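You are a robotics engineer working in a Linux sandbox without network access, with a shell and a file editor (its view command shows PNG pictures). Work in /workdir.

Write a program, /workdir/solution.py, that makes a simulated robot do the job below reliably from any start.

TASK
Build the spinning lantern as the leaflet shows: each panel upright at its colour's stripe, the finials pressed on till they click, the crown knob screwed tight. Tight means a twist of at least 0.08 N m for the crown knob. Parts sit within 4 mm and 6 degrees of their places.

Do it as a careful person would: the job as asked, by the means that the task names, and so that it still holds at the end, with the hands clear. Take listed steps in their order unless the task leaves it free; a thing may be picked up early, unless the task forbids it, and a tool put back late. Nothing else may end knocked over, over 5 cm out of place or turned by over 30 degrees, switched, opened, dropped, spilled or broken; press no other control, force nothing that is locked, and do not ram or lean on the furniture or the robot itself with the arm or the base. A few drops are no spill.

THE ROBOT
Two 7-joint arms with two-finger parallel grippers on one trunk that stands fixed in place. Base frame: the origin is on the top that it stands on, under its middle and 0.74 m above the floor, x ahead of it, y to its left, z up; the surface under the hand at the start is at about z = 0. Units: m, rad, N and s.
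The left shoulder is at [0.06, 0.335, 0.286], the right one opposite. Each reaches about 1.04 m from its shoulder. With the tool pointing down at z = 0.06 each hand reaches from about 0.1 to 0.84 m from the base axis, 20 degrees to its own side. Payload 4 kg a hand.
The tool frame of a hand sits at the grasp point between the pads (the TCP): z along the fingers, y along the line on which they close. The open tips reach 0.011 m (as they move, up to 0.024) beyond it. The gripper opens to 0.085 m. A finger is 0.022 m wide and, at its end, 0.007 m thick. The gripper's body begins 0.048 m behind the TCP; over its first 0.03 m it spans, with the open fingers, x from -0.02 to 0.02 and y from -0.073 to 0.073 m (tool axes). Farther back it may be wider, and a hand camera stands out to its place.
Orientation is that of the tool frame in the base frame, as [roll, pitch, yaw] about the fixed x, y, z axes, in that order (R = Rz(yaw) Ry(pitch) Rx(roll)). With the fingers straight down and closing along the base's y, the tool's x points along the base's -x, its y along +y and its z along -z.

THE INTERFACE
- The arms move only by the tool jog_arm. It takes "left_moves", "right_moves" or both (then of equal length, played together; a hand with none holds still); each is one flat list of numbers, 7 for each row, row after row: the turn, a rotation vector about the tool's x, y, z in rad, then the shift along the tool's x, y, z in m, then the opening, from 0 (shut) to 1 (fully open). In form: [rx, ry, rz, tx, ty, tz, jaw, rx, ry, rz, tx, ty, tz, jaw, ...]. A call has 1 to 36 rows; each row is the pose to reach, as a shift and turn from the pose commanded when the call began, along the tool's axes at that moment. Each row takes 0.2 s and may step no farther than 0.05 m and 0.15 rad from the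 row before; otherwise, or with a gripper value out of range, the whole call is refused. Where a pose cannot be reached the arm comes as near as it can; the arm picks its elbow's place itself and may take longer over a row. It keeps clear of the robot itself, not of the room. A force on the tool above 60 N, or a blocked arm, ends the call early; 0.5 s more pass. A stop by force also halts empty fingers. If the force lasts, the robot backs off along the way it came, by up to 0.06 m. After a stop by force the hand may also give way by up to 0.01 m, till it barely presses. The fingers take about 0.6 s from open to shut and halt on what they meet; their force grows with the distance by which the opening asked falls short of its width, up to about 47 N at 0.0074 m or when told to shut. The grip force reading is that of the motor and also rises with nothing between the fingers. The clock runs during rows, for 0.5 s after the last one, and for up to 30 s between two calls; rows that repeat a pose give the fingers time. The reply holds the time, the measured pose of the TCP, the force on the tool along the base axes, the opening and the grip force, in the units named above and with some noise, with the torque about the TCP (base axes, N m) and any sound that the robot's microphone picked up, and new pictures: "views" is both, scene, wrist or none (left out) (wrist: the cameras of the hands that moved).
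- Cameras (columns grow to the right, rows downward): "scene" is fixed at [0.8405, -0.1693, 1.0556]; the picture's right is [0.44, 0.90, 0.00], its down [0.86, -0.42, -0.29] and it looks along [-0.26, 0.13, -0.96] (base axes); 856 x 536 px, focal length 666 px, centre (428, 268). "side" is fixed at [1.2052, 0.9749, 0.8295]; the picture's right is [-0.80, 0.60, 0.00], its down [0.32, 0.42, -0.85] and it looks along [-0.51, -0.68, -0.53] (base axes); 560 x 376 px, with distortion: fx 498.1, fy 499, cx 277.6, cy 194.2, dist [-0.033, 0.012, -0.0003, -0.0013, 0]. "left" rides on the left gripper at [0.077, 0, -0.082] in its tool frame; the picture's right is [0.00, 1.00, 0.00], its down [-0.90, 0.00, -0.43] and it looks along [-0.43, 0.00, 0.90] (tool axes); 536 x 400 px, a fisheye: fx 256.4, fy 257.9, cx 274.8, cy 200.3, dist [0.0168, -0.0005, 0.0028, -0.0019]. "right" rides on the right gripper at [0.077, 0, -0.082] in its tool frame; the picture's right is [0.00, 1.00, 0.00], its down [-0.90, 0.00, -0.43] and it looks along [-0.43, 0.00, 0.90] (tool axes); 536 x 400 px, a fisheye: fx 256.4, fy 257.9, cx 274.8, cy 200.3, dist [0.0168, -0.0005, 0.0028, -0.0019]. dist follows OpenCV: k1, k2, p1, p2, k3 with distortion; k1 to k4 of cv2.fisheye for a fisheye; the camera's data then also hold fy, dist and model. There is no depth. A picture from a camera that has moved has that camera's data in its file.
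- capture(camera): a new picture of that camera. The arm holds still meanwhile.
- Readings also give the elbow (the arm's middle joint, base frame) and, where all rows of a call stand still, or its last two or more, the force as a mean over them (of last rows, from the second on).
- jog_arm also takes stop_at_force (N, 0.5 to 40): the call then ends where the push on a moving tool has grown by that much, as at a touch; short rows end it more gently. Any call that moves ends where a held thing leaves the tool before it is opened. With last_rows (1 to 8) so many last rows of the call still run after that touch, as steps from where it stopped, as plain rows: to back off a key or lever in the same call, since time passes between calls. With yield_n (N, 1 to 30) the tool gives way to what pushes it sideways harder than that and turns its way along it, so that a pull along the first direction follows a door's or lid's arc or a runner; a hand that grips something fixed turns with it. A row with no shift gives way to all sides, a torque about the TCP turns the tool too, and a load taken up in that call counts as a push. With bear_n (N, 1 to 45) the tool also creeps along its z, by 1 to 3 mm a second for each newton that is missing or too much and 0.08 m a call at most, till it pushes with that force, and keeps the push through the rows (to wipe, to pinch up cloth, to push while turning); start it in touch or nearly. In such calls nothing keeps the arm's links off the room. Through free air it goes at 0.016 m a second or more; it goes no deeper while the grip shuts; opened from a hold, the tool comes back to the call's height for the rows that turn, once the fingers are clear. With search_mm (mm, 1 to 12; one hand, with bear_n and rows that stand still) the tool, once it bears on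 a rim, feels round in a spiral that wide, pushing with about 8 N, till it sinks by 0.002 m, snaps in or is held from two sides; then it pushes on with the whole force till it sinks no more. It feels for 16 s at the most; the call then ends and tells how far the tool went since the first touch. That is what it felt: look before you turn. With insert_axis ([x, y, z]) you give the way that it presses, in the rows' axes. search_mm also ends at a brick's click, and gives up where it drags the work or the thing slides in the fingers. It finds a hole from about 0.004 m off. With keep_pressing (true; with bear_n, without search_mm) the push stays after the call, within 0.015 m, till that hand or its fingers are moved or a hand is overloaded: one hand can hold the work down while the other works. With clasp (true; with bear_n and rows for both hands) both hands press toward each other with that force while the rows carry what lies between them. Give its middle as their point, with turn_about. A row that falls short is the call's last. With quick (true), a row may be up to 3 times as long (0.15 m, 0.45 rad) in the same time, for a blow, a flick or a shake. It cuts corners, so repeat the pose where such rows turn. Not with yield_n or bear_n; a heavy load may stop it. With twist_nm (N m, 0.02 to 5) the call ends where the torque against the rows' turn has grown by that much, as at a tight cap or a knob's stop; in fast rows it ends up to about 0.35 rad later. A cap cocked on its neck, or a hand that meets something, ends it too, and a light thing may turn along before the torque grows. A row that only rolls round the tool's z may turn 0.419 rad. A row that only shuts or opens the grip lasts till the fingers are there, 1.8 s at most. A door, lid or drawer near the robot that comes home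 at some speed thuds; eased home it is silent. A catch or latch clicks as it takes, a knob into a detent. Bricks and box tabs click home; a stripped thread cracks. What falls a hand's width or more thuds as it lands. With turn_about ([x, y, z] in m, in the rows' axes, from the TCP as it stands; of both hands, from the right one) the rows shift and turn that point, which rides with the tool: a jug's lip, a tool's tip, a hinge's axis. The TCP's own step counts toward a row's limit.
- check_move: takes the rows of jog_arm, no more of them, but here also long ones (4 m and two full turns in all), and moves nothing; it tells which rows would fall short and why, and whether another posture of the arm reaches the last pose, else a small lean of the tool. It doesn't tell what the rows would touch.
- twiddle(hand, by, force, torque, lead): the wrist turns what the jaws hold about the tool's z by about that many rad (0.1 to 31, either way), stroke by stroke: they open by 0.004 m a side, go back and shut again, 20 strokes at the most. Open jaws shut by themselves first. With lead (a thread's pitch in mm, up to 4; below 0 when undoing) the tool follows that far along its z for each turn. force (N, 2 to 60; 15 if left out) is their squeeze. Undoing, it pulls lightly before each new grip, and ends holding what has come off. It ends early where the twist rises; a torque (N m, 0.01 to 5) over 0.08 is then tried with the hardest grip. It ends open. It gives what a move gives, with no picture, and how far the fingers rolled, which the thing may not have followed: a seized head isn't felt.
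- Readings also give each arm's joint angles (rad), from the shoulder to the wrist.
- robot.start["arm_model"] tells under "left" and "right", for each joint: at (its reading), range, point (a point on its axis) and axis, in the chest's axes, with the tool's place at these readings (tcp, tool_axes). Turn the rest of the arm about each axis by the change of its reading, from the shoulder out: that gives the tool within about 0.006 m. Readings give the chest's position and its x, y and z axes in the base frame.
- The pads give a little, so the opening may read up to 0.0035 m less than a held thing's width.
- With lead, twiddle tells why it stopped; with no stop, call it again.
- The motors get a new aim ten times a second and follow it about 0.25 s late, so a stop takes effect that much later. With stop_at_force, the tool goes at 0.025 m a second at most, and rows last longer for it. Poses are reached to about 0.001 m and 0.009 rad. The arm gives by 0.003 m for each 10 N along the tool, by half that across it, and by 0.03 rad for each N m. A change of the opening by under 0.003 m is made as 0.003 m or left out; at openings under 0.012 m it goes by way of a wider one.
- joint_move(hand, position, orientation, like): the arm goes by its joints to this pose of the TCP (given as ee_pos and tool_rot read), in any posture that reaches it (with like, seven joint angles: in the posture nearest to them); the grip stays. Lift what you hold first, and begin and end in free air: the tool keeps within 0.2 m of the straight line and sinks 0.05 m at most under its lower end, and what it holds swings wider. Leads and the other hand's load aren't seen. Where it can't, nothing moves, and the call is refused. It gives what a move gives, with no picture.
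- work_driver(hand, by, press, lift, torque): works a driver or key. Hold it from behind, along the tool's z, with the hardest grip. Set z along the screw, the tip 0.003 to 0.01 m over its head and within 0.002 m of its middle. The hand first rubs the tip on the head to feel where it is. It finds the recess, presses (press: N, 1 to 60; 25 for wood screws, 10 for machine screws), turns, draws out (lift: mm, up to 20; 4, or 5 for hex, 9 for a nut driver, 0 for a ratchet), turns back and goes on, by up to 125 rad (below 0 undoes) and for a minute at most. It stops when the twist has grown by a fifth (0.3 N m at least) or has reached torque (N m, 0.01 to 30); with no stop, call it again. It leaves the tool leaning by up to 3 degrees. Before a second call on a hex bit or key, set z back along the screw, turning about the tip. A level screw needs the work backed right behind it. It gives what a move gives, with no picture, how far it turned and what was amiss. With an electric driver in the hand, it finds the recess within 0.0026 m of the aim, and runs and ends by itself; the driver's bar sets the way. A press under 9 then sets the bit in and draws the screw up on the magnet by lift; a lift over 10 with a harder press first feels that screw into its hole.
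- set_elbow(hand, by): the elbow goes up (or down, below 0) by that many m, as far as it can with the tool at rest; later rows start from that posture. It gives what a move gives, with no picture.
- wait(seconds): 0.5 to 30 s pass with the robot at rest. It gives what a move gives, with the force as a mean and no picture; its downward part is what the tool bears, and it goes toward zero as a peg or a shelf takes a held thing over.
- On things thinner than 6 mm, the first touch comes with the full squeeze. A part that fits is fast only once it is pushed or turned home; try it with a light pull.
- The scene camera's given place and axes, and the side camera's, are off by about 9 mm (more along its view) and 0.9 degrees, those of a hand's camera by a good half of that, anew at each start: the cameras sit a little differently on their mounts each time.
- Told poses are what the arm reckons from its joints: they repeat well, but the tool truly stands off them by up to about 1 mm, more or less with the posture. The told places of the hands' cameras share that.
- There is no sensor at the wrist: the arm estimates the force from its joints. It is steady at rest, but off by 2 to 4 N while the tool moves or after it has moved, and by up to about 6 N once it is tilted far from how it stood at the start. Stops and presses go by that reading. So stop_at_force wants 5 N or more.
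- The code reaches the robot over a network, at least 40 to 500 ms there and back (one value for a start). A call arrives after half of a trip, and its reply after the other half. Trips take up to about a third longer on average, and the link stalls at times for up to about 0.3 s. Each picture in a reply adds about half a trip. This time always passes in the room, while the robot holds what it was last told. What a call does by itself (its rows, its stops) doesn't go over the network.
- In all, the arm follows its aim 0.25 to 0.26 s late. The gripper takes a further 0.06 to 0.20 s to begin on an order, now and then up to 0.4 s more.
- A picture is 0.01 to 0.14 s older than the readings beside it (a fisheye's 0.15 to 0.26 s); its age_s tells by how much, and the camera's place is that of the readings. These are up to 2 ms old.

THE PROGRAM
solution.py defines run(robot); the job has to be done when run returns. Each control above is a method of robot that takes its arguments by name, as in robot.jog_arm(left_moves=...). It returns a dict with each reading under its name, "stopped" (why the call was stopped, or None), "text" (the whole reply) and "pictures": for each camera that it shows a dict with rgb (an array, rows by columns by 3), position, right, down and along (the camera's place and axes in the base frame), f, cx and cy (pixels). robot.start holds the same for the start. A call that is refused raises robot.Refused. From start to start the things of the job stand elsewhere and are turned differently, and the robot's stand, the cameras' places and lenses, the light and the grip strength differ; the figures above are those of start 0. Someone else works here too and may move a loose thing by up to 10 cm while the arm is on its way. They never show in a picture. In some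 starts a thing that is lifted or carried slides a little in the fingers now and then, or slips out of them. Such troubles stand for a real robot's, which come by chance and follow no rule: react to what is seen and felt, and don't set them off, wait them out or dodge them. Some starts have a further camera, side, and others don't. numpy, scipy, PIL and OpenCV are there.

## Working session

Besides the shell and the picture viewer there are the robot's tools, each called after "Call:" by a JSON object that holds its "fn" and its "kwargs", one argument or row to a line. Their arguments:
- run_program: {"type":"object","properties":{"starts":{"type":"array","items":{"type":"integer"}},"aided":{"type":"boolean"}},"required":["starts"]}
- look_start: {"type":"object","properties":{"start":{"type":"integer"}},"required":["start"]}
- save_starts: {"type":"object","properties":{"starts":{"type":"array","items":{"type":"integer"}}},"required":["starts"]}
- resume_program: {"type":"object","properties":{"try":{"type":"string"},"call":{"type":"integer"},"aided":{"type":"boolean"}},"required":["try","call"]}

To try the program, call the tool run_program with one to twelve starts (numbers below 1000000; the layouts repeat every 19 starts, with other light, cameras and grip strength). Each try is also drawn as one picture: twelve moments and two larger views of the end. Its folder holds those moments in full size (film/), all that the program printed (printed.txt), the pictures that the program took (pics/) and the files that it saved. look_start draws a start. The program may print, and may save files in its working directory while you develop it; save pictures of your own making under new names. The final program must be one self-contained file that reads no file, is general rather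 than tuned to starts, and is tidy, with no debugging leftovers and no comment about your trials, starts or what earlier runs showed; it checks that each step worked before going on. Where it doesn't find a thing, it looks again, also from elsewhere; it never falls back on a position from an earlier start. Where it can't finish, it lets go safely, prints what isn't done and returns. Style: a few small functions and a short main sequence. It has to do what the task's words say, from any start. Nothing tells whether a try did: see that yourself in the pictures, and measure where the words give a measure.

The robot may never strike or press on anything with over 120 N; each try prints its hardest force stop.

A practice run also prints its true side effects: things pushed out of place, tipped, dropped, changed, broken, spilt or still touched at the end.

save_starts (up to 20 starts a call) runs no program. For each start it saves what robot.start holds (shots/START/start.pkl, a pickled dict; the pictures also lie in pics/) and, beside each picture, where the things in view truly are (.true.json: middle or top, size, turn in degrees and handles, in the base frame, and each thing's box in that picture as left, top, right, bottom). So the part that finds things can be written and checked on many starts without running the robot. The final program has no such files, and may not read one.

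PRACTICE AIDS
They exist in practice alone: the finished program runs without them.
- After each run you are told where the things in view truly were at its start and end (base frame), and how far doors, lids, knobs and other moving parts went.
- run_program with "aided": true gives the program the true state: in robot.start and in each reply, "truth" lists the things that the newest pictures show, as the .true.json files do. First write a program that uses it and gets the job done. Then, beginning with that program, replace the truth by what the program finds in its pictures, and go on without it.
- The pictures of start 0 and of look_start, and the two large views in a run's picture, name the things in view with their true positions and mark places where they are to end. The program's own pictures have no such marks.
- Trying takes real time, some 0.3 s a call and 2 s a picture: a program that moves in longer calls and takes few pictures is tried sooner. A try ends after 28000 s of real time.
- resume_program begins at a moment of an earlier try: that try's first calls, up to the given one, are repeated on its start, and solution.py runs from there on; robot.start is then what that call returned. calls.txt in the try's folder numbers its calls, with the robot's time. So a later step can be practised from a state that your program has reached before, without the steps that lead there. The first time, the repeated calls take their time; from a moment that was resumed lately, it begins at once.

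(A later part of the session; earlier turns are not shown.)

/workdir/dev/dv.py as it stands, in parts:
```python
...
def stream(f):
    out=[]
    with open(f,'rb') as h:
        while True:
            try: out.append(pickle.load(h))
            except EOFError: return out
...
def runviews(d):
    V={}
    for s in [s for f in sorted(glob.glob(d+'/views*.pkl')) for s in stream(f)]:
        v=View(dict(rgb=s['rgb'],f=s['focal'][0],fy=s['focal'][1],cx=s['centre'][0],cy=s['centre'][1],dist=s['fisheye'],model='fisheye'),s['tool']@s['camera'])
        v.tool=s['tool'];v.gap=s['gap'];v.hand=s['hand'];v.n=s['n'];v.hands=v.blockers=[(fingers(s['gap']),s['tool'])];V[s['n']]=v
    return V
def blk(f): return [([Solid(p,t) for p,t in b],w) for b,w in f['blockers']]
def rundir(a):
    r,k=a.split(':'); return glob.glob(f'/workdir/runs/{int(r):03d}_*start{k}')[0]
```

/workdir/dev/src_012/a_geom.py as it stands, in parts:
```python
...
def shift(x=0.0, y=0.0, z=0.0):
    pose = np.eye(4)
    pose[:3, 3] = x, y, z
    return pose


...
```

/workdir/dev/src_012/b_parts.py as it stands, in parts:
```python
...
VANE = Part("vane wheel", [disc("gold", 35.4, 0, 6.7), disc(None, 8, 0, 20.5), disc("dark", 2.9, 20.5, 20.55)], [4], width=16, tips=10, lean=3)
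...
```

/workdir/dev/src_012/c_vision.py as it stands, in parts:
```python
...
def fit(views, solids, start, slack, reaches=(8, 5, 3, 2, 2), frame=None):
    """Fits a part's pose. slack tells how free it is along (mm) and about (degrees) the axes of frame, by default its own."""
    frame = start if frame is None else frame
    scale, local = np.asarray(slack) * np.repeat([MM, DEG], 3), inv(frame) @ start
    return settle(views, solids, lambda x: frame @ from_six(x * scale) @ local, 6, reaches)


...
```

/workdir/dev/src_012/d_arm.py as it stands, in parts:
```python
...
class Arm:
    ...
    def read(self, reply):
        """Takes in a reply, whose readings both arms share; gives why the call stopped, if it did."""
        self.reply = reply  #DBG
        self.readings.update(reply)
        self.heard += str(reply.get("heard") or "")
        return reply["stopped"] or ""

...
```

```bash
cd /workdir; for f in dev/build.sh dev/dbg.py dev/resume.sh dev/sum.sh dev/seg.sh dev/show.py dev/ld.py dev/dv.py dev/mock.py; do echo "=== $f"; cat $f; done
```

```text
=== dev/build.sh
#!/bin/bash
# usage: build.sh [extra files appended]
cd /workdir && cat src/*.py "$@" > solution.py && python3 -m py_compile solution.py && wc -l solution.py
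=== dev/dbg.py


import pickle
def A(*a): return np.array(a,float)
def s6(p): 
    s=to_six(p); return '[%.1f %.1f %.1f | %.1f %.1f %.1f]'%(*(s[:3]*1e3),*(s[3:]/DEG))
np.set_printoptions(precision=4,suppress=True,linewidth=200)
NV=[0]
def keep(H,view):
    NV[0]+=1; view.n=NV[0]
    log('  view',NV[0],H.name)
    with open('views%d.pkl'%(NV[0]//50),'ab') as f:
        pickle.dump(dict(n=NV[0],rgb=view.rgb.astype(np.uint8),focal=view.focal,centre=view.centre,fisheye=view.fisheye,tool=view.tool,camera=H.camera,gap=H.gap,hand=H.name),f)
def note_fit(label,view,part,pose,found,blockers=None):
    log('  fit',label,part.name,'v%d'%view.n,'sup %.2f/%d'%(found.support,found.count),'d',s6(inv(pose)@found.pose),'at',s6(found.pose))
    with open('fits.pkl','ab') as f:
        pickle.dump(dict(label=label,n=view.n,part=part.name,start=pose,pose=found.pose,support=found.support,blockers=[([(s.points,s.tint) for s in b],w) for b,w in view.blockers]),f)
def log(*a):
    with open('log.txt','a') as f: print(*a,file=f)
def st(H,label='',full=False):
    new={k:v for k,v in H.reply.items() if not k.startswith(('left','right','chest')) and k not in('stopped','text','time','pictures','truth') and v}
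    q=H.reply[H.name+'_joint angles']; why=H.reply['stopped'] or ''
    if 'as much as was asked' in why: why='TOUCH '+why[11:17]
    log('   ',H.name[0],'#%d'%CALLS[0],label,'t',H.reply['time'],'p',H.pose[:3,3],'err',s6(inv(H.aim)@H.pose),'gap',H.gap,H.reply[H.name+'_gripper_force'],'F',np.array(H.reply[H.name+'_ft_force']),'q6 %.1f q7 %.1f ey %.2f'%(q[5],q[6],H.reply[H.name+'_elbow'][1]),why[:200],new or '')
    if full: log('      TEXT',' | '.join(l for l in H.reply['text'].split('\n') if not l.startswith(('left_','right_','chest','time')))[:700], H.reply[H.name+'_moment'])
CALLS=[0]
class Counted:
    def __init__(s,r): s.r=r; s.start=r.start; s.Refused=r.Refused
    def __getattr__(s,n):
        f=getattr(s.r,n)
        def g(**k):
            CALLS[0]+=1; return f(**k)
        return g
import io,base64,zlib,traceback,time
ALLP={p.name:p for p in [PLINTH,*KIT]}
def flat(bench):
    T={id(t):i for i,t in enumerate(bench.loose+bench.built)}
    return dict(calls=CALLS[0],nv=NV[0],things=[(t.part.name,t.pose) for t in bench.loose+bench.built],nloose=len(bench.loose),ground=bench.ground.astype(np.float16),tray=bench.tray,
        arms=[dict(camera=a.camera,aim=a.aim,opening=a.opening,bound=a.bound) for a in bench.arms],seats=[(s.pose,T.get(id(s.thing))) for s in bench.seats])
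def save_state(bench,seat):
    i=bench.seats.index(seat); log('STEP',i,seat.part.name,'call',CALLS[0],'cpu %.0f'%time.process_time(),'wall %.0f'%(time.time()-T0))
    open('state%02d.pkz'%i,'wb').write(zlib.compress(pickle.dumps(flat(bench))))
def restore(bench,d):
    CALLS[0]=d['calls']; NV[0]=d['nv']; T=[Thing(ALLP[n],p) for n,p in d['things']]
    bench.loose,bench.built=T[:d['nloose']],T[d['nloose']:]; bench.plinth=bench.built[0]; bench.ground=d['ground'].astype(np.float32); bench.tray=d['tray']
    for a,e in zip(bench.arms,d['arms']): a.__dict__.update(e)
    bench.seats=leaflet(bench)
    for s in bench.seats:
        for p,i in d['seats']:
            if i is not None and T[i].part is s.part and np.linalg.norm((p-s.pose)[:3,3])<.005: s.thing=T[i]
RESUME=None
T0=time.time()
def run(robot):
    bench=Bench(Counted(robot))
    if RESUME: restore(bench,pickle.loads(zlib.decompress(base64.b64decode(RESUME))))
    try: build(bench)
    except Exception:
        log(traceback.format_exc()); print(traceback.format_exc()[-400:])
    log('END wall %.0f'%(time.time()-T0))
=== dev/resume.sh
#!/bin/bash
# usage: resume.sh run_dir step [extra]  -> builds solution.py that resumes there, prints the call number
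cd /workdir; f=$(printf "%s/state%02d.pkz" $1 $2); echo "RESUME='$(base64 -w0 $f)'" > /tmp/res.py; dev/build.sh dev/dbg.py /tmp/res.py $3; grep "^STEP $2 " $1/log.txt
=== dev/sum.sh
#!/bin/bash
# usage: sum.sh rundir  -> short digest of a log
grep -E '^(STEP|SLIP|END|Trace|.*Error|.*Trouble|  !)|height|tip |heard|blocked|force on the tool (rose|was)|over 60|left the|TEXT' $1/log.txt | sed -e 's/q6.*ey [-0-9.]*//' -e "s/'stopped in row.*//" -e 's/lateral.*//' -e 's/ call \([0-9]*\) cpu.*/ #\1/' -e "s/{'stop_at_force': \([0-9]*\)}/s\1/" | grep -v "'heard': 'snap'" | cut -c1-${2:-230} | awk '/^STEP/{printf "\n%s",$0;next} /^   (height|tip)/{printf " |%s",$0;next} {printf "\n   %s",$0}'; echo
=== dev/seg.sh
#!/bin/bash
# usage: seg.sh rundir from to [width]
awk "/$2/,/$3/" $1/log.txt | grep -v '^  view' | sed -e 's/q6 \(.*\) q7 \(.*\) ey [-0-9.]*/q \1 \2/' -e "s/'stopped in row.*//" -e "s/{'stop_at_force': \([0-9]*\)}/s\1/" -e 's/; the commanded pose.*measured one//' -e 's/^ *//' | cut -c1-${4:-220}
=== dev/show.py
# usage: show.py size cols run:start:view[:label] ...   (label 'raw' = whole picture)
exec(open('/workdir/dev/ld.py').read())
size,cols=int(sys.argv[1]),int(sys.argv[2]); ims=[]; C={}
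for a in sys.argv[3:]:
    r,k,n,*lab=a.split(':'); d=rundir(r+':'+k)
    if d not in C: C[d]=runviews(d),(stream(d+'/fits.pkl') if os.path.exists(d+'/fits.pkl') else [])
    V,F=C[d]; v=V[int(n)]
    if lab==['raw']:
        im=cv2.resize(v.rgb.astype(np.uint8)[:,:,::-1],(size,size*400//536),interpolation=cv2.INTER_AREA); cv2.putText(im,a,(3,14),0,.45,(255,0,255),1); ims.append(im); continue
    for f in F:
        if f['n']==int(n) and (not lab or f['label']==lab[0]):
            v.blockers=blk(f); ims.append(overlay(v,[(PARTS[f['part']].solids,f['pose'])],size=size,pad=25,label=f"{k}:{n} {f['label']} {f['part']} {f['support']:.2f}"))
grid(ims,cols)
=== dev/ld.py
import os,glob as _g
for f in sorted(_g.glob('/workdir/src/*.py'))+['/workdir/dev/dv.py']:
    exec(compile(open(f).read(),f,'exec'))
=== dev/dv.py
# offline helpers; exec'd after the src parts
import json,glob,pickle,sys
def load(f):
    d=json.load(open(f[:-4]+'.json')); d={k:(np.array(v) if isinstance(v,list) else v) for k,v in d.items()}
    d['rgb']=cv2.imread(f)[:,:,::-1].copy(); return d
def overlay(view,items,size=420,pad=12,label='',box=None,edges=False):
    outs=[outline(view,s,p) for s,p in items]
    allp=np.vstack([o[2] for o in outs]+([view.project(p[:3,3])[None] for s,p in items] if not sum(len(o[2]) for o in outs) else []))
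    lo,hi=(allp.min(0)-pad,allp.max(0)+pad) if box is None else (np.array(box[:2]),np.array(box[2:]))
    c=(lo+hi)/2; sc=size/max(hi-lo)
    M=np.array([[sc,0,size/2-sc*c[0]],[0,sc,size/2-sc*c[1]]])
    im=cv2.warpAffine(view.rgb.astype(np.uint8)[:,:,::-1],M,(size,size),flags=cv2.INTER_CUBIC)
    for o in outs:
        if not len(o[2]): continue
        off,w=find_edges(view,o[1],o[2],o[3],2)
        for p,e,ww in zip(o[2],off,w):
            q=(p*sc+M[:,2]); cv2.circle(im,(int(q[0]*16),int(q[1]*16)),16,(255,255,0) if ww>.4 and abs(e)<1 else (255,0,255),-1,cv2.LINE_AA,4)
    cv2.putText(im,label,(3,14),0,0.45,(0,0,0),3);cv2.putText(im,label,(3,14),0,0.45,(255,255,255),1)
    return im
def grid(ims,cols,f='/tmp/a.png'):
    h=max(i.shape[0] for i in ims);w=max(i.shape[1] for i in ims);rows=(len(ims)+cols-1)//cols
    G=np.zeros((rows*h,cols*w,3),np.uint8)
    for k,i in enumerate(ims): G[k//cols*h:k//cols*h+i.shape[0],k%cols*w:k%cols*w+i.shape[1]]=i
    cv2.imwrite(f,G)
def plane(view,o,ex,ey,w,h,res,g=0.005):
    u=np.arange(-w,w,res); v=np.arange(h,-h,-res)
    P=o+u[None,:,None]*ex+v[:,None,None]*ey
    im=view.colours(view.project(P)).astype(np.uint8)[:,:,::-1].copy()
    for k in range(-int(w/g),int(w/g)+1):
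        for j in range(-int(h/g),int(h/g)+1):
            x,y=int(round((k*g+w)/res)),int(round((h-j*g)/res))
            cv2.circle(im,(x,y),1 if (k%2 or j%2) else 2,(255,255,0) if k and j else (255,0,255),-1)
    return im
def s6(p): 
    s=to_six(p); return '[%.1f %.1f %.1f | %.2f %.2f %.2f]'%(*(s[:3]*1e3),*(s[3:]/DEG))
def A(*a): return np.array(a,float)
np.set_printoptions(precision=3,suppress=True,linewidth=200)
def told(p):
    return shift(*p['position'])@turn(*Rotation.from_matrix(np.array([p['right'],p['down'],p['along']]).T).as_rotvec())
CORR0={'left':from_six(np.r_[A(.243,-.7,1.26)*1e-3,A(.397,.127,.043)*DEG]),'right':from_six(np.r_[A(-1.543,5.927,11.44)*1e-3,A(-.36,-.318,.443)*DEG])}
def V0(f):
    p=load('/workdir/runs/'+f+'.png'); return View(p,told(p)@CORR0[f.split('_')[-1]])
def VS(s): return View(s['pic'],s['pose']@MOUNT@CORR0[s['hand']])
def tune(fn,par,groups,free=None,its=(4,3,2,2),prior=1.5):
    """groups: [views,pose,slack]"""
    from scipy.spatial import cKDTree
    names=free or list(par); p0=np.array([par[k] for k in names],float); p=p0.copy()
    mk=lambda p: fn(**{**par,**dict(zip(names,p))})
    xs=[np.zeros(6) for g in groups]
    for g in groups:
        g[0]=[v for v in g[0] if len(outline(v,mk(p),g[1])[0])>30]
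        g.append(fit(g[0],mk(p),g[1],g[2]).pose); g[2]=np.asarray(g[2])*np.repeat([MM,DEG],3)
    for g,x in zip(groups,xs): x[:]=to_six(inv(g[1])@g[3])/g[2]
    for reach in its:
        M=mk(p);E=[]
        for gi,g in enumerate(groups):
            for v in g[0]:
                pts,ti,px,n=outline(v,M,g[1]@from_six(xs[gi]*g[2])); off,w=find_edges(v,ti,px,n,reach); E.append((gi,v,px+off[:,None]*n,w,px,n))
        def res(z):
            M=mk(z[:len(p)]);o=[]
            for gi,v,goal,w,px0,n0 in E:
                g=groups[gi]; pts,ti,px,n=outline(v,M,g[1]@from_six(z[len(p)+6*gi:len(p)+6*gi+6]*g[2]))
                d,j=cKDTree(np.c_[px,n*3]).query(np.c_[px0,n0*3]); o.append(np.sum((px[j]-goal)*n[j],1)*(d<2.5))
            return np.concatenate(o)
        z=np.r_[p,np.concatenate(xs)]; w=np.concatenate([e[3] for e in E]); r=res(z)
        hs=np.r_[np.full(len(p),.15),np.concatenate([np.minimum(1,np.array([2e-4]*3+[3e-3]*3)/g[2]) for g in groups])]
        J=np.array([(res(z+h*a)-res(z-h*a))/2/h for h,a in zip(hs,np.eye(len(z)))]).T
        W=np.r_[np.full(len(p),1/prior**2),np.ones(6*len(groups))]; z0=np.r_[p0,np.zeros(6*len(groups))];st=np.zeros(len(z))
        for sc in(reach,1.5,1,.7,.7):
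            t=w/(1+((r+J@st)/sc)**2)**2
            st=-np.linalg.solve(J.T*t@J+np.diag(W),J.T@(t*r)+W*(z-z0))
        z+=st;p=z[:len(p)];xs=list(z[len(p):].reshape(-1,6))
    print(fn.__name__,{k:round(float(v),2) for k,v in zip(names,p)})
    ims=[]
    for g,x in zip(groups,xs):
        g[3]=g[1]@from_six(x*g[2]); print('   ',s6(g[3]),round(fit(g[0],mk(p),g[3],g[2]/np.repeat([MM,DEG],3),reaches=(2,)).support,2))
        ims+=[overlay(v,[(mk(p),g[3])],size=290) for v in g[0]]
    return ims
def dataset(k):
    d=glob.glob(f'/workdir/runs/00[56]_start{k}')[0]
    S=pickle.load(open(d+'/shots.pkl','rb'))
    for s in S:
        v=View(s['pic'],s['pose']@MOUNT); v.tool=s['pose']; v.blockers=[(fingers(s['gap']),s['pose'])]; s['view']=v
    tr=json.load(open(f'/workdir/shots/{k}/pics/000_scene.true.json'))['things']
    return S,tr
def stream(f):
    out=[]
    with open(f,'rb') as h:
        while True:
            try: out.append(pickle.load(h))
            except EOFError: return out
PARTS={p.name:p for p in [PLINTH,*KIT]}
def runviews(d):
    V={}
    for s in [s for f in sorted(glob.glob(d+'/views*.pkl')) for s in stream(f)]:
        v=View(dict(rgb=s['rgb'],f=s['focal'][0],fy=s['focal'][1],cx=s['centre'][0],cy=s['centre'][1],dist=s['fisheye'],model='fisheye'),s['tool']@s['camera'])
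        v.tool=s['tool'];v.gap=s['gap'];v.hand=s['hand'];v.n=s['n'];v.hands=v.blockers=[(fingers(s['gap']),s['tool'])];V[s['n']]=v
    return V
def blk(f): return [([Solid(p,t) for p,t in b],w) for b,w in f['blockers']]
def rundir(a):
    r,k=a.split(':'); return glob.glob(f'/workdir/runs/{int(r):03d}_*start{k}')[0]
=== dev/mock.py
# kinematic mock for catching Python errors and timing the planners: mock.py rundir step [nsteps]
import os,sys,pickle,time
os.makedirs('/tmp/mock',exist_ok=True); os.system('rm -f /tmp/mock/*')
exec(open('/workdir/dev/ld.py').read())
d=rundir(sys.argv[1]); step=int(sys.argv[2]); n=int(sys.argv[3]) if len(sys.argv)>3 else 99
os.chdir('/tmp/mock'); exec(open('/workdir/dev/dbg.py').read())
class Mock:
    class Refused(Exception): pass
    def __init__(s):
        s.start=pickle.load(open('/workdir/shots/0/start.pkl','rb')); s.r={k:v for k,v in s.start.items()}; s.r['stopped']=None; s.r['text']=''; s.t=0
    def arm(s,h): return next(a for a in B.arms if a.name==h)
    def put(s,h,p):
        s.r[h+'_ee_pos']=p[:3,3].copy(); s.r[h+'_tool_rot']=Rotation.from_matrix(p[:3,:3]).as_euler('xyz')
    def jog_arm(s,**k):
        h='left' if 'left_moves' in k else 'right'; rows=np.array(k[h+'_moves']).reshape(-1,7); a=s.arm(h)
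        assert len(rows)<=36
        P=[np.eye(4)]+[from_six(r[[3,4,5,0,1,2]]) for r in rows]
        for p,q in zip(P,P[1:]):
            e=to_six(inv(p)@q); assert np.linalg.norm(e[:3])<=.0501 and np.linalg.norm(e[3:])<=.1501,e
        p=a.aim@P[-1]; s.r['stopped']=None; s.r['heard']=None
        if 'stop_at_force' in k and a.load: p=raised(p,.007); s.r['stopped']='touch'
        if k.get('stop_at_force',0)>10: s.r['heard']='snap'; p=a.aim; s.r['stopped']='touch'
        s.put(h,p); s.r['time']+=.2*len(rows)+.7
        w=W[0]; op=rows[-1,6]*WIDEST
        s.r[h+'_finger_gap']=max(op,w); s.r[h+'_gripper_force']=30 if op<w else 0
        return dict(s.r)
    def capture(s,camera): return dict(pictures=s.r['pictures'],stopped=None,text='')
    def twiddle(s,hand,**k):
        s.put(hand,raised(s.arm(hand).aim,-.0057)); return dict(s.r,stopped='torque')
W=[0]
R=Mock(); B=Bench(Counted(R)); st0=pickle.loads(zlib.decompress(open(d+'/state%02d.pkz'%step,'rb').read()))
for a in st0['arms']: a['bound']=a.get('bound',-0.5)
restore(B,st0)
for a in B.arms: R.put(a.name,a.aim); a.readings.update(R.r)
_fit=fit
def fit(views,solids,start,*a,**k):
    f=_fit(views,solids,start,*a,**k); return Fit(start,.9,200)
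_pick=pick
def pick(b,part,goal):
    W[0]=part.width; return _pick(b,part,goal)
_pw=plan_watch
def plan_watch(w,hands,t):
    p=_pw(w,hands,t); print('   watch',w.name,(p[:3,3]*1e3).round(),'strain %.2f room %.0f along %.2f'%(w.strain(p),1e3*min(apart(p,h) for h in hands),abs(unit(p[:2,3]-t[:2])@hands[-1][:2,1])),'wrist y %.2f'%apply(p,(0,0,-WRIST))[1]); return p
def keep(H,v): v.n=0
def note_fit(*a): pass
for seat in [s for s in B.seats if s.thing is None][:n]:
    t0=time.process_time(); t1=R.r['time']; mount(B,seat); print(seat.part.name,'cpu %.1f sim %.0f'%(time.process_time()-t0,R.r['time']-t1))
B.park()
```

```bash
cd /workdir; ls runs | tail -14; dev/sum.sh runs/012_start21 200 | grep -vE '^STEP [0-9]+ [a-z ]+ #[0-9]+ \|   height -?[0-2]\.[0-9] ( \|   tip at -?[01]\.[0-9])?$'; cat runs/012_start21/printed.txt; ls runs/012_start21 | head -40
```

```text
010_start44
011_start25
012_start20
012_start21
012_start22
012_start24
012_start25
012_start27
012_start28
012_start29
012_start30
012_start31
012_start32
012_start44

STEP 0 tea light #41 |   height 4.5 
     ! caught; now height 4.0 |   height 3.5 
     ! caught; now height 1.3
STEP 6 post #141 |   height 14.0 
     ! caught; now height 14.9 |   height -0.6 
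STEP 11 yellow panel #232
         TEXT right hand out of reach, approached as far as the arm can: row 30 (row 30: joint 6 at its end (1 is at the shoulder); short by 0.008 m and 0.052 rad) | right joints allow a turn about the t |   height -0.8 
STEP 14 finial #285
     ! not sighted |   height 0.7  |   tip at -0.0
STEP 16 finial #331
       l #338 play13  t 654.9 p [0.6035 0.1202 0.198 ] err [0.0 0.0 0.0 | -0.0 -0.0 0.0] gap 0.0088 0.1 F [ 0.2  0.  -1.8]  stopped in row 12 (left hand): the held thing left the tool; the commanded pose
   SLIP finial [603.5 120.2 198.0 | -175.5 39.1 -0.1]
     ! not confirmed |   height 0.7  |   tip at 0.6
STEP 17 finial #379
     ! not sighted
     ! not sighted
     ! not sighted
     ! not sighted |   height 0.7  |   tip at 0.1
         TEXT fingers rolled: 15.533 | strokes: 6 [0.1, 0.01, -0.07]
         TEXT fingers rolled: 12.566 | strokes: 5 [0.08, 0.12, 0.08]
         TEXT fingers rolled: 9.774 | strokes: 6 | stopped: the twist at the wrist rose to the torque asked for [-0.01, 0.02, -0.06]
     ! not confirmed
   END wall 2634
Not done: no crown knob was found
calls.txt
film
film.png
fits.pkl
log.txt
pics
printed.txt
solution.py
state00.pkz
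state01.pkz
state02.pkz
state03.pkz
state04.pkz
state05.pkz
state06.pkz
state07.pkz
state08.pkz
state09.pkz
state10.pkz
state11.pkz
state12.pkz
state13.pkz
state14.pkz
state15.pkz
state16.pkz
state17.pkz
state18.pkz
views0.pkl
views1.pkl
views2.pkl
views3.pkl
```

View /workdir/runs/012_start21/film.png

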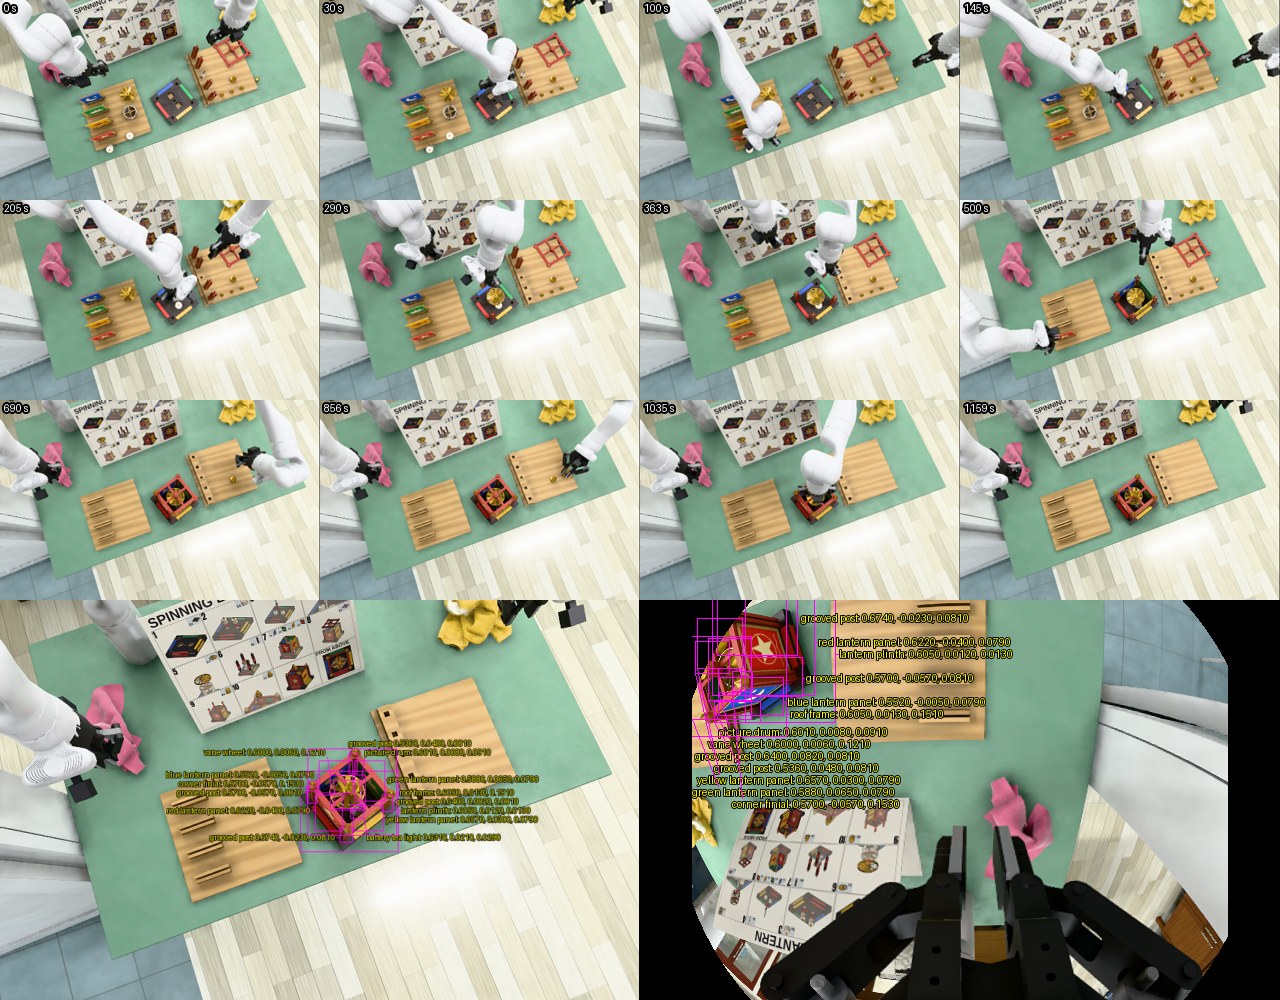

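```bash
cd /workdir; dev/seg.sh runs/012_start21 'STEP 2 ' 'STEP 5 ' 210; grep 'fit lantern' runs/012_start21/log.txt | awk '{print $4,$6,$(NF-6),$(NF-5),$NF}' | tr '\n' ';' | cut -c1-3000
```

```text
STEP 2 spindle call 74 cpu 37 wall 371
PICK spindle left cost 0.95 grip [0.0 0.0 92.5 | 173.9 46.6 -0.0] at [546.5 165.1 8.0 | -0.1 0.2 4.1] goal [605.6 12.4 8.8 | -0.0 -0.0 -57.2]
l #75 play8  t 156.2 p [0.5471 0.1651 0.1813] err [0.2 0.3 0.2 | 0.3 0.0 -0.2] gap 0.0168 0.0 F [0.4 0.8 0.2] q 1.1 -0.9  
fit sight spindle v28 sup 0.73/70 d [-3.2 -0.1 0.0 | -0.8 2.3 -0.8] at [543.4 164.8 8.1 | -1.0 2.4 3.3]
fit both spindle v28 sup 0.71/299 d [-0.5 1.0 0.0 | 0.2 0.1 1.8] at [546.0 166.1 8.0 | 0.1 0.3 5.9]
l #77 play2  t 157.4 p [0.5462 0.1653 0.1716] err [-0.5 0.0 -0.0 | -0.1 -0.1 -0.1] gap 0.0168 0.0 F [-0.4  0.4 -0.4] q 1.1 -0.9  
l #78 play15 s8 t 161.0 p [0.5467 0.1653 0.1002] err [-0.1 0.6 0.3 | -0.1 -0.1 -0.1] gap 0.0168 0.0 F [0.6 0.9 0.4] q 0.9 -0.8  
l #79 play1  t 162.2 p [0.5467 0.1653 0.1001] err [-0.1 0.6 0.4 | -0.1 -0.1 -0.1] gap 0.0048 35.9 F [0.6 0.8 0.4] q 0.9 -0.8  
l #80 play10  t 164.8 p [0.547  0.1659 0.1717] err [0.5 -0.0 -0.1 | 0.1 -0.1 -0.1] gap 0.0048 35.7 F [ 0.2 -0.6 -0.4] q 1.1 -0.9  
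r #81 play15  t 168.4 p [ 0.45   -0.3703  0.34  ] err [0.0 0.3 0.0 | 0.2 0.1 -0.0] gap 0.0412 0.1 F [0.1 0.2 0. ] q 1.4 0.0  
l #82 play11  t 171.2 p [0.5743 0.0274 0.1869] err [0.4 1.1 -0.4 | -0.3 0.3 0.1] gap 0.0048 35.4 F [-0.7  0.9 -0.5] q 1.3 -0.1  
r #83 play8  t 173.7 p [ 0.5688 -0.177   0.1881] err [0.2 0.3 1.1 | -0.1 -0.0 -0.1] gap 0.0412 0.0 F [-1.   0.1  0. ] q 1.1 -0.4  
fit lantern plinth v29 sup 0.93/390 d [-0.9 0.5 -0.3 | 0.0 0.0 0.0] at [604.6 12.7 0.0 | 0.0 0.0 17.8]
fit lantern plinth v30 sup 0.96/285 d [0.6 -0.5 -0.1 | -0.0 0.0 -0.0] at [605.4 12.3 -0.1 | -0.0 0.0 17.8]
fit load spindle v29 sup 0.64/120 d [-0.6 0.3 0.0 | 0.2 0.2 -0.0] at [574.4 28.1 94.1 | 0.1 -0.1 -57.2]
fit load spindle v30 sup 0.64/120 d [-0.6 0.3 0.0 | 0.2 0.2 -0.0] at [574.4 28.1 94.1 | 0.1 -0.1 -57.2]
in hand change [-0.2 -0.1 -0.0 | 0.3 -0.1 0.0] first 0.63
offsets []
l #86 play9  t 177.4 p [0.6048 0.013  0.1341] err [-0.1 -0.4 -0.0 | 0.1 0.1 0.0] gap 0.0048 35.5 F [-0.3  0.8 -1.1] q 1.2 -0.1  
l #87 play19 s8 t 181.9 p [0.6049 0.013  0.1003] err [0.0 -0.5 -0.1 | 0.1 0.1 0.0] gap 0.0048 35.7 F [-0.1  0.   0.7] q 1.2 -0.1 TOUCH row 19 {
height -0.3 lateral [0.2538 0.4267]
l #88 play1  t 183.1 p [0.6046 0.0118 0.1001] err [0.3 0.7 0.1 | 0.1 0.1 0.0] gap 0.016 0.1 F [ 0.3 -0.2  0.4] q 1.2 -0.1  
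l #89 play5  t 184.7 p [0.6046 0.0121 0.1771] err [0.2 0.4 -0.5 | 0.1 0.1 0.0] gap 0.016 0.1 F [-0.4  0.5  0.4] q 1.4 -0.1  
fit lantern plinth v31 sup 0.94/357 d [0.1 0.2 0.1 | 0.0 0.0 0.0] at [604.7 12.9 0.1 | 0.0 0.0 17.8]
fit lantern plinth v32 sup 0.94/285 d [0.5 -0.7 -0.2 | -0.0 0.0 -0.0] at [605.4 12.4 -0.0 | -0.0 0.0 17.8]
fit placed spindle v31 sup 0.68/151 d [0.0 0.9 -0.2 | 0.4 -0.2 -0.0] at [604.4 13.5 8.3 | 0.4 -0.2 17.8]
fit placed spindle v32 sup 0.68/151 d [0.0 0.9 -0.2 | 0.4 -0.2 -0.0] at [604.4 13.5 8.3 | 0.4 -0.2 17.8]
STEP 3 drum call 91 cpu 39 wall 430
PICK drum right cost 0.16 grip [-2.0 0.0 43.3 | 179.3 -0.0 15.7] at [587.5 -190.6 8.1 | -0.1 0.2 -0.4] goal [604.7 12.9 71.1 | 0.0 0.0 32.8]
r #92 play4  t 186.8 p [ 0.5858 -0.191   0.0992] err [0.2 0.5 0.3 | -0.2 -0.3 -0.1] gap 0.0684 0.1 F [-0.4 -0.3  0.5] q 0.7 -0.6  
fit sight drum v33 sup 0.88/252 d [-0.3 -0.3 -0.2 | 0.1 0.8 -4.0] at [587.2 -190.9 7.9 | 0.0 1.0 -4.4]
fit both drum v33 sup 0.83/626 d [-0.2 -0.3 -0.4 | -0.1 0.5 -2.9] at [587.3 -190.9 7.7 | -0.2 0.7 -3.3]
r #94 play2  t 188.2 p [ 0.5853 -0.1906  0.0901] err [-0.4 0.0 -0.2 | -0.1 0.2 -0.0] gap 0.0684 0.1 F [-0.5  0.5  0.7] q 0.7 -0.6  
r #95 play8 s8 t 190.4 p [ 0.5859 -0.1911  0.0514] err [0.1 0.4 0.3 | -0.1 0.2 -0.0] gap 0.0684 0.1 F [0.5 0.6 0.9] q 0.6 -0.6  
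r #96 play1  t 191.4 p [ 0.5854 -0.191   0.0515] err [-0.4 0.3 0.2 | 0.0 -0.1 0.0] gap 0.056 17.5 F [-0.2  0.4  1.4] q 0.6 -0.6  
r #97 play6  t 193.2 p [ 0.5854 -0.1909  0.0899] err [-0.4 0.3 0.0 | 0.0 -0.1 0.0] gap 0.056 17.1 F [-0.8  0.   0. ] q 0.7 -0.6  
l #98 play11  t 196.1 p [0.4499 0.3702 0.3406] err [-0.1 -0.2 -0.6 | -0.0 0.0 -0.1] gap 0.016 0.1 F [ 0.4  0.1 -1.2] q 1.4 0.1  
r #99 play17  t 200.1 p [ 0.573  -0.0071  0.199 ] err [-0.1 -0.4 0.0 | 0.2 0.0 0.2] gap 0.056 17.2 F [ 0.4 -0.6 -0.1] q 1.1 -0.3  
l #100 play6  t 202.0 p [0.5161 0.2017 0.2136] err [0.3 0.2 0.3 | 0.3 -0.3 -0.0] gap 0.016 0.1 F [-1.   1.6  1.3] q 0.9 0.0  
fit lantern plinth v34 sup 0.93/328 d [0.4 -0.7 -0.1 | -0.0 -0.0 -0.1] at [605.3 12.4 0.0 | 0.0 -0.0 17.8]
fit lantern plinth v35 sup 0.90/293 d [-0.4 0.8 -0.1 | -0.0 -0.0 0.0] at [604.7 13.1 -0.1 | 0.0 -0.0 17.8]
fit load drum v34 sup 0.77/397 d [-0.6 -0.2 -1.0 | 0.1 -0.1 -0.0] at [574.6 -6.4 155.0 | 0.4 0.0 32.6]
fit load drum v35 sup 0.77/397 d [-0.6 -0.2 -1.0 | 0.1 -0.1 -0.0] at [574.6 -6.4 155.0 | 0.4 0.0 32.6]
in hand change [-0.8 0.3 0.8 | 0.1 0.1 0.0] first 0.76
fit host spindle v34 sup 0.73/107 d [-0.4 0.0 -0.0 | 0.0 0.1 -0.0] at [604.8 12.1 8.4 | -0.0 0.1 17.7]
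fit host spindle v35 sup 0.73/107 d [-0.4 0.0 -0.0 | 0.0 0.1 -0.0] at [604.8 12.1 8.4 | -0.0 0.1 17.7]
offsets [[-0.2, -0.0, -0.0]]
r #103 play7  t 204.8 p [0.6034 0.0111 0.1875] err [-0.4 0.5 0.0 | 0.0 -0.1 0.2] gap 0.056 17.5 F [-0.4  0.3  0.1] q 1.1 -0.2  
r #104 play26 s8 t 211.0 p [0.6047 0.0123 0.1143] err [1.1 0.1 0.3 | 0.0 0.2 0.1] gap 0.056 17.1 F [-0.1 -0.4  0.6] q 0.9 -0.3 TOUCH row 26 {
height -0.8 lateral [1.0492 0.5331]
r #105 play1  t 212.0 p [0.6034 0.0114 0.1141] err [-0.5 0.2 0.2 | 0.0 0.2 0.1] gap 0.0672 0.0 F [-0.7 -0.5 -0.5] q 0.9 -0.3  
r #106 play4  t 213.4 p [0.6038 0.0116 0.1562] err [-0.1 0.2 0.5 | 0.0 0.2 0.1] gap 0.0672 0.0 F [-0.1  1.3  0.5] q 1.0 -0.2  
fit lantern plinth v36 sup 0.74/445 d [0.3 -0.1 0.0 | 0.0 0.0 0.0] at [605.6 12.3 0.1 | 0.0 0.0 17.8]
fit lantern plinth v37 sup 0.73/292 d [-0.3 0.9 -0.1 | -0.0 -0.0 -0.0] at [605.1 13.1 -0.0 | 0.0 0.0 17.7]
fit placed drum v36 sup 0.85/347 d [0.2 0.0 -0.1 | 0.2 0.4 0.1] at [605.4 12.5 70.9 | 0.1 0.4 17.9]
fit placed drum v37 sup 0.85/347 d [0.2 0.0 -0.1 | 0.2 0.4 0.1] at [605.4 12.5 70.9 | 0.1 0.4 17.9]
STEP 4 vane wheel call 108 cpu 41 wall 487
PICK vane wheel right cost 0.36 grip [-0.0 -2.9 36.0 | -122.0 -122.0 -10.7] at [502.0 -176.9 8.8 | -1.2 -0.4 2.0] goal [605.6 12.3 111.1 | 0.0 0.0 -57.2]
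r #109 play14  t 217.6 p [ 0.5029 -0.1796  0.0857] err [-0.5 1.0 -0.4 | 0.2 -0.3 -0.2] gap 0.028 0.0 F [-0.7  0.3  0.3] q 0.8 0.9  
fit sight vane wheel v38 sup 0.85/113 d [-0.4 1.7 0.2 | 2.2 -0.1 4.5] at [501.6 -175.3 9.0 | 1.0 -0.4 6.4]
fit both vane wheel v38 sup 0.70/349 d [0.1 1.6 -0.4 | 1.1 0.8 7.3] at [502.1 -175.4 8.4 | -0.2 0.6 9.3]
r #111 play2  t 218.8 p [ 0.5036 -0.1789  0.0748] err [-0.9 0.8 0.1 | 0.1 0.0 -0.3] gap 0.028 0.1 F [-0.5 -0.3  0.4] q 0.8 0.9  
r #112 play7 s8 t 220.8 p [ 0.5027 -0.1781  0.0443] err [-0.0 0.2 0.1 | 0.1 0.0 -0.3] gap 0.028 0.0 F [-0.3 -0.3  0.5] q 0.7 0.9  
r #113 play1  t 221.8 p [ 0.5026 -0.1781  0.0442] err [-0.0 0.1 0.2 | 0.1 0.0 -0.3] gap 0.0148 21.4 F [-0.2 -0.3  0.7] q 0.7 0.9  
r #114 play5  t 223.4 p [ 0.503  -0.1786  0.0756] err [-0.4 0.2 -0.6 | 0.1 0.0 -0.3] gap 0.0148 21.4 F [-0.7  2.  -1.2] q 0.8 0.9  
r #115 play17  t 227.4 p [ 0.5739 -0.0077  0.1861] err [0.4 -0.3 -0.3 | -0.2 0.1 -0.2] gap 0.0148 21.0 F [0.5 0.3 0. ] q 1.0 -0.2  
l #116 play2  t 228.5 p [0.5169 0.2017 0.2138] err [0.4 -0.2 -0.2 | 0.3 -0.3 -0.0] gap 0.016 0.0 F [-0.3  2.1  1.3] q 0.9 0.0  
fit lantern plinth v39 sup 0.95/385 d [0.1 0.2 -0.1 | 0.0 0.0 -0.0] at [605.6 12.5 -0.0 | 0.0 0.0 17.8]
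fit lantern plinth v40 sup 0.86/332 d [-0.7 0.6 0.1 | -0.0 -0.0 0.0] at [604.8 12.9 0.0 | 0.0 0.0 17.8]
fit load vane wheel v39 sup 0.78/175 d [-0.2 -0.4 -1.0 | 0.3 -0.0 -0.0] at [576.0 -6.5 149.4 | 0.2 -0.5 -57.1]
fit load vane wheel v40 sup 0.78/175 d [-0.2 -0.4 -1.0 | 0.3 -0.0 -0.0] at [576.0 -6.5 149.4 | 0.2 -0.5 -57.1]
in hand change [-0.6 -0.2 0.9 | -0.1 0.3 0.0] first 0.71
fit host drum v39 sup 0.83/271 d [0.2 0.0 0.0 | 0.1 0.1 -0.2] at [605.5 12.7 71.0 | 0.1 0.1 17.6]
fit host drum v40 sup 0.83/271 d [0.2 0.0 0.0 | 0.1 0.1 -0.2] at [605.5 12.7 71.0 | 0.1 0.1 17.6]
offsets [[0.2, 0.0, 0.0]]
r #119 play7  t 231.3 p [0.6043 0.0107 0.1802] err [-0.1 0.4 0.1 | 0.0 0.2 -0.0] gap 0.0148 21.6 F [-0.2 -0.4  2.1] q 1.1 -0.2  
r #120 play18 s8 t 235.5 p [0.6047 0.0118 0.1468] err [2.1 -0.2 -5.7 | -0.0 0.5 -0.1] gap 0.0148 21.6 F [0.  0.6 8.1] q 1.0 -0.2  
height -1.0 lateral [0.8024 0.7357]
r #121 play1  t 237.2 p [0.6043 0.0117 0.147 ] err [0.7 -0.3 -0.1 | -0.0 0.4 -0.1] gap 0.0272 0.0 F [0.5 0.9 0.6] q 1.0 -0.2  
r #122 play3  t 238.3 p [0.6043 0.0112 0.1759] err [-0.6 0.1 5.7 | 0.0 0.1 -0.1] gap 0.0272 0.0 F [ 0.6 -0.1 -0.8] q 1.1 -0.2  
fit lantern plinth v41 sup 0.65/450 d [-0.1 0.1 0.0 | -0.0 -0.0 0.0] at [605.5 12.6 -0.0 | 0.0 0.0 17.8]
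fit lantern plinth v42 sup 0.73/331 d [-0.3 0.5 0.1 | -0.0 -0.0 -0.1] at [605.1 13.0 0.1 | 0.0 0.0 17.7]
fit placed vane wheel v41 sup 0.81/186 d [0.3 0.0 -0.4 | -0.3 -0.4 -0.0] at [605.9 12.6 110.6 | -0.2 -0.4 17.7]
fit placed vane wheel v42 sup 0.81/186 d [0.3 0.0 -0.4 | -0.3 -0.4 -0.0] at [605.9 12.6 110.6 | -0.2 -0.4 17.7]
STEP 5 post call 124 cpu 42 wall 537
v20 0.99/334 [605.6 12.3 17.6];v21 0.99/282 [605.8 12.3 17.7];v22 0.99/335 [605.3 12.3 17.7];v23 0.99/281 [605.5 12.3 17.7];v24 0.99/279 [605.5 12.4 17.6];v26 0.94/386 [605.4 12.0 17.8];v27 0.96/367 [605.6 12.4 17.8];v29 0.93/390 [604.6 12.7 17.8];v30 0.96/285 [605.4 12.3 17.8];v31 0.94/357 [604.7 12.9 17.8];v32 0.94/285 [605.4 12.4 17.8];v34 0.93/328 [605.3 12.4 17.8];v35 0.90/293 [604.7 13.1 17.8];v36 0.74/445 [605.6 12.3 17.8];v37 0.73/292 [605.1 13.1 17.7];v39 0.95/385 [605.6 12.5 17.8];v40 0.86/332 [604.8 12.9 17.8];v41 0.65/450 [605.5 12.6 17.8];v42 0.73/331 [605.1 13.0 17.7];v44 0.89/198 [604.8 12.4 17.8];v45 0.85/345 [605.7 12.2 17.7];v46 0.82/243 [604.3 12.3 17.7];v47 0.82/347 [605.7 12.0 17.5];v49 0.72/295 [604.8 12.2 17.9];v50 0.83/284 [605.4 12.0 17.9];v51 0.84/306 [605.0 12.6 18.0];v52 0.88/182 [606.1 12.7 18.0];v53 0.73/292 [604.8 12.3 18.0];v54 0.82/284 [606.2 12.6 18.0];v55 0.79/355 [604.8 12.8 17.8];v56 0.77/268 [606.3 12.8 17.9];v58 0.80/355 [604.9 13.2 17.8];v59 0.77/480 [605.2 12.3 17.7];v60 0.80/342 [604.7 12.7 17.7];v61 0.79/479 [605.6 12.5 17.7];v63 0.74/492 [605.0 12.6 17.9];v64 0.89/419 [605.3 12.3 17.6];v65 0.76/614 [605.0 12.6 17.8];v66 0.83/381 [605.6 11.9 17.4];v68 0.82/463 [605.2 11.7 17.7];v69 0.83/588 [603.9 11.8 17.7];v70 0.81/667 [605.8 12.2 17.7];v71 0.76/589 [604.9 12.2 17.8];v73 0.82/429 [605.4 12.4 17.5];v74 0.79/505 [605.5 13.3 18.0];v75 0.81/540 [606.0 12.4 17.6];v76 0.62/492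 [604.8 12.7 17.9];v78 0.84/420 [606.3 12.7 17.9];v79 0.77/746 [604.8 12.5 17.7];v80 0.77/946 [605.5 12.3 17.5];v81 0.75/728 [604.8 12.8 17.7];v83 0.71/371 [605.3 12.3 17.3];v84 0.81/808 [604.4 12.9 17.6];v85 0.67/794 [605.4 12.3 17.3];v86 0.78/806 [604.4 12.7 17.6];v88 0.73/605 [604.6 13.0 17.7];v89 0.74/376 [605.1 12.4 17.7];v90 0.40/973 [604.5 12.6 17.8];v91 0.45/507 [605.8 12.0 17.1];v97 0.61/545 [604.9 12.7 17.7];v98 0.70/488 [605.0 12.7 17.6];v100 0.52/897 [605.2 12.9 17.6];v101 0.60/700 [605.6 13.0 17.8];v103 0.64/951 [605.6 11.6 17.0];v104 0.60/939 [605.7 11.8 16.9];v105 0.63/827 [605.0 11.8 17.6];v111 0.61/986 [605.8 12.0 17.0];v112 0.59/823 [605.1 11.9 17.5];v134 0.50/675 [605.7 11.6 17.0];v135 0.52/832 [605.6 12.1 17.1];v137 0.60/833 [605.3 11.9 17.2];v138 0.56/858 [606.3 12.8 17.3];v139 0.54/796 [606.7 12.8 17.5];v140 0.54/774 [606.1 12.2 17.4];
```

```bash
cd /workdir; cat > /tmp/v1.py <<'E'
exec(open('/workdir/dev/ld.py').read())
d=rundir(sys.argv[1]); V=runviews(d); F=stream(d+'/fits.pkl')
for f in F:
    if f['label']=='lantern' and f['n']>=41:
        v=V[f['n']]; v.blockers=blk(f); P=f['pose']@shift(z=.111)
        r=max((fit([v],VANE.solids,P@shift(x,y),(4,4,.5,1,1,1)) for x,y in ((0,0),(-.006,-.004))),key=lambda r:r.support)
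        print(f['n'],v.hand[0],'%.2f/%d'%(r.support,r.count),((r.pose-P)[:2,3]*1e3).round(1),end='; ')
E
python3 /tmp/v1.py 12:21; grep -E '^STEP|^  view' runs/012_start21/log.txt | awk '/^STEP/{printf "\n%s %s:",$2,$3;next}{printf " %s",$2}'
```

```text
41 r 0.80/113 [ 0.7 -0. ]; 42 l 0.95/73 [-0.3  0.3]; 44 l 0.73/74 [-0.5 -0.5]; 45 r 0.92/88 [-0.1 -1.1]; 46 l 0.80/35 [ 0.2 -0.7]; 47 r 0.91/88 [-0.1 -0.9]; 49 l 0.52/77 [-0.5 -0.8]; 50 r 0.99/51 [-0.4 -1.1]; 51 l 0.81/26 [ 0.3 -0.8]; 52 r 0.00/0 [0. 0.]; 53 l 0.58/76 [-0.6 -0.9]; 54 r 0.98/51 [-0.5 -1.1]; 55 l 0.66/52 [-0.7 -0.9]; 56 r 0.85/36 [-0.4 -1.3]; 58 l 0.69/90 [-1.2 -0.2]; 59 r 0.88/95 [ 0.6 -1. ]; 60 l 0.70/36 [0.8 0.7]; 61 r 0.90/95 [ 0.5 -0.8]; 63 l 0.56/139 [-0.5 -0.7]; 64 r 0.89/68 [-0.2  0.1]; 65 l 0.53/137 [-0.6 -0.8]; 66 r 0.90/68 [-0.4  0.1]; 68 r 0.60/94 [-0.5 -0.3]; 69 l 0.85/88 [0.3 0.5]; 70 r 0.74/127 [0.  0.6]; 71 l 0.83/88 [0.8 0.6]; 73 r 0.73/91 [0.7 0.4]; 74 l 0.85/67 [0.3 0.6]; 75 r 0.83/78 [1.2 0.5]; 76 l 0.50/43 [-3.   1.3]; 78 r 0.81/72 [-0.3 -1. ]; 79 l 0.78/93 [0.1 0.4]; 80 r 0.80/119 [ 0.8 -0.4]; 81 l 0.78/93 [0.  0.3]; 83 r 0.66/90 [ 0.4 -0.6]; 84 l 0.77/101 [0.5 0.6]; 85 r 0.64/134 [ 0.4 -0.5]; 86 l 0.70/100 [0.6 0.5]; 88 l 0.50/102 [-0.4 -1.9]; 89 r 0.63/36 [-0.4 -0.3]; 90 l 0.31/127 [0.5 1.2]; 91 r 0.36/74 [-0.3  0.1]; 97 l 0.42/51 [-3.5 -0. ]; 98 l 0.42/60 [ 0.9 -0.8]; 100 l 0.45/123 [0.2 3.9]; 101 l 0.29/111 [-0.9 -1.5]; 103 l 0.45/127 [-0.6  1.9]; 104 l 0.36/136 [-1.5  0.4]; 105 l 0.52/102 [-0.2  0.9]; 111 l 0.41/130 [-2.3 -0.7]; 112 l 0.51/115 [-3.5 -0.6]; 134 l 0.41/96 [ 0.6 -0.6]; 135 l 0.33/139 [-1.6 -0.2]; 137 l 0.48/128 [-0.9  0.4]; 138 l 0.43/112 [-2.8  0.4]; 139 l 0.34/104 [-1.9  3. ]; 140 l 0.46/102 [-3.4  0.2];  1 2 3 4 5 6 7 8 9 10 11 12 13 14 15 16 17 18
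0 tea: 19 20 21 22 23 24
1 tea: 25 26 27
2 spindle: 28 29 30 31 32
3 drum: 33 34 35 36 37
4 vane: 38 39 40 41 42
5 post: 43 44 45 46 47
6 post: 48 49 50 51 52 53 54 55 56
7 post: 57 58 59 60 61
8 post: 62 63 64 65 66
9 blue: 67 68 69 70 71
10 green: 72 73 74 75 76
11 yellow: 77 78 79 80 81
12 red: 82 83 84 85 86
13 roof: 87 88 89 90 91
14 finial: 92 93 94 95 96 97 98
15 finial: 99 100 101
16 finial: 102 103 104 105 106 107 108 109 110 111 112
17 finial: 113 114 115 116 117 118 119 120 121 122 123 124 125 126 127 128 129 130 131 132 133 134 135
18 crown: 136 137 138 139 140 141 142 143 144 145 146 147 148 149 150 151 152 153 154 155 156 157 158 159
```

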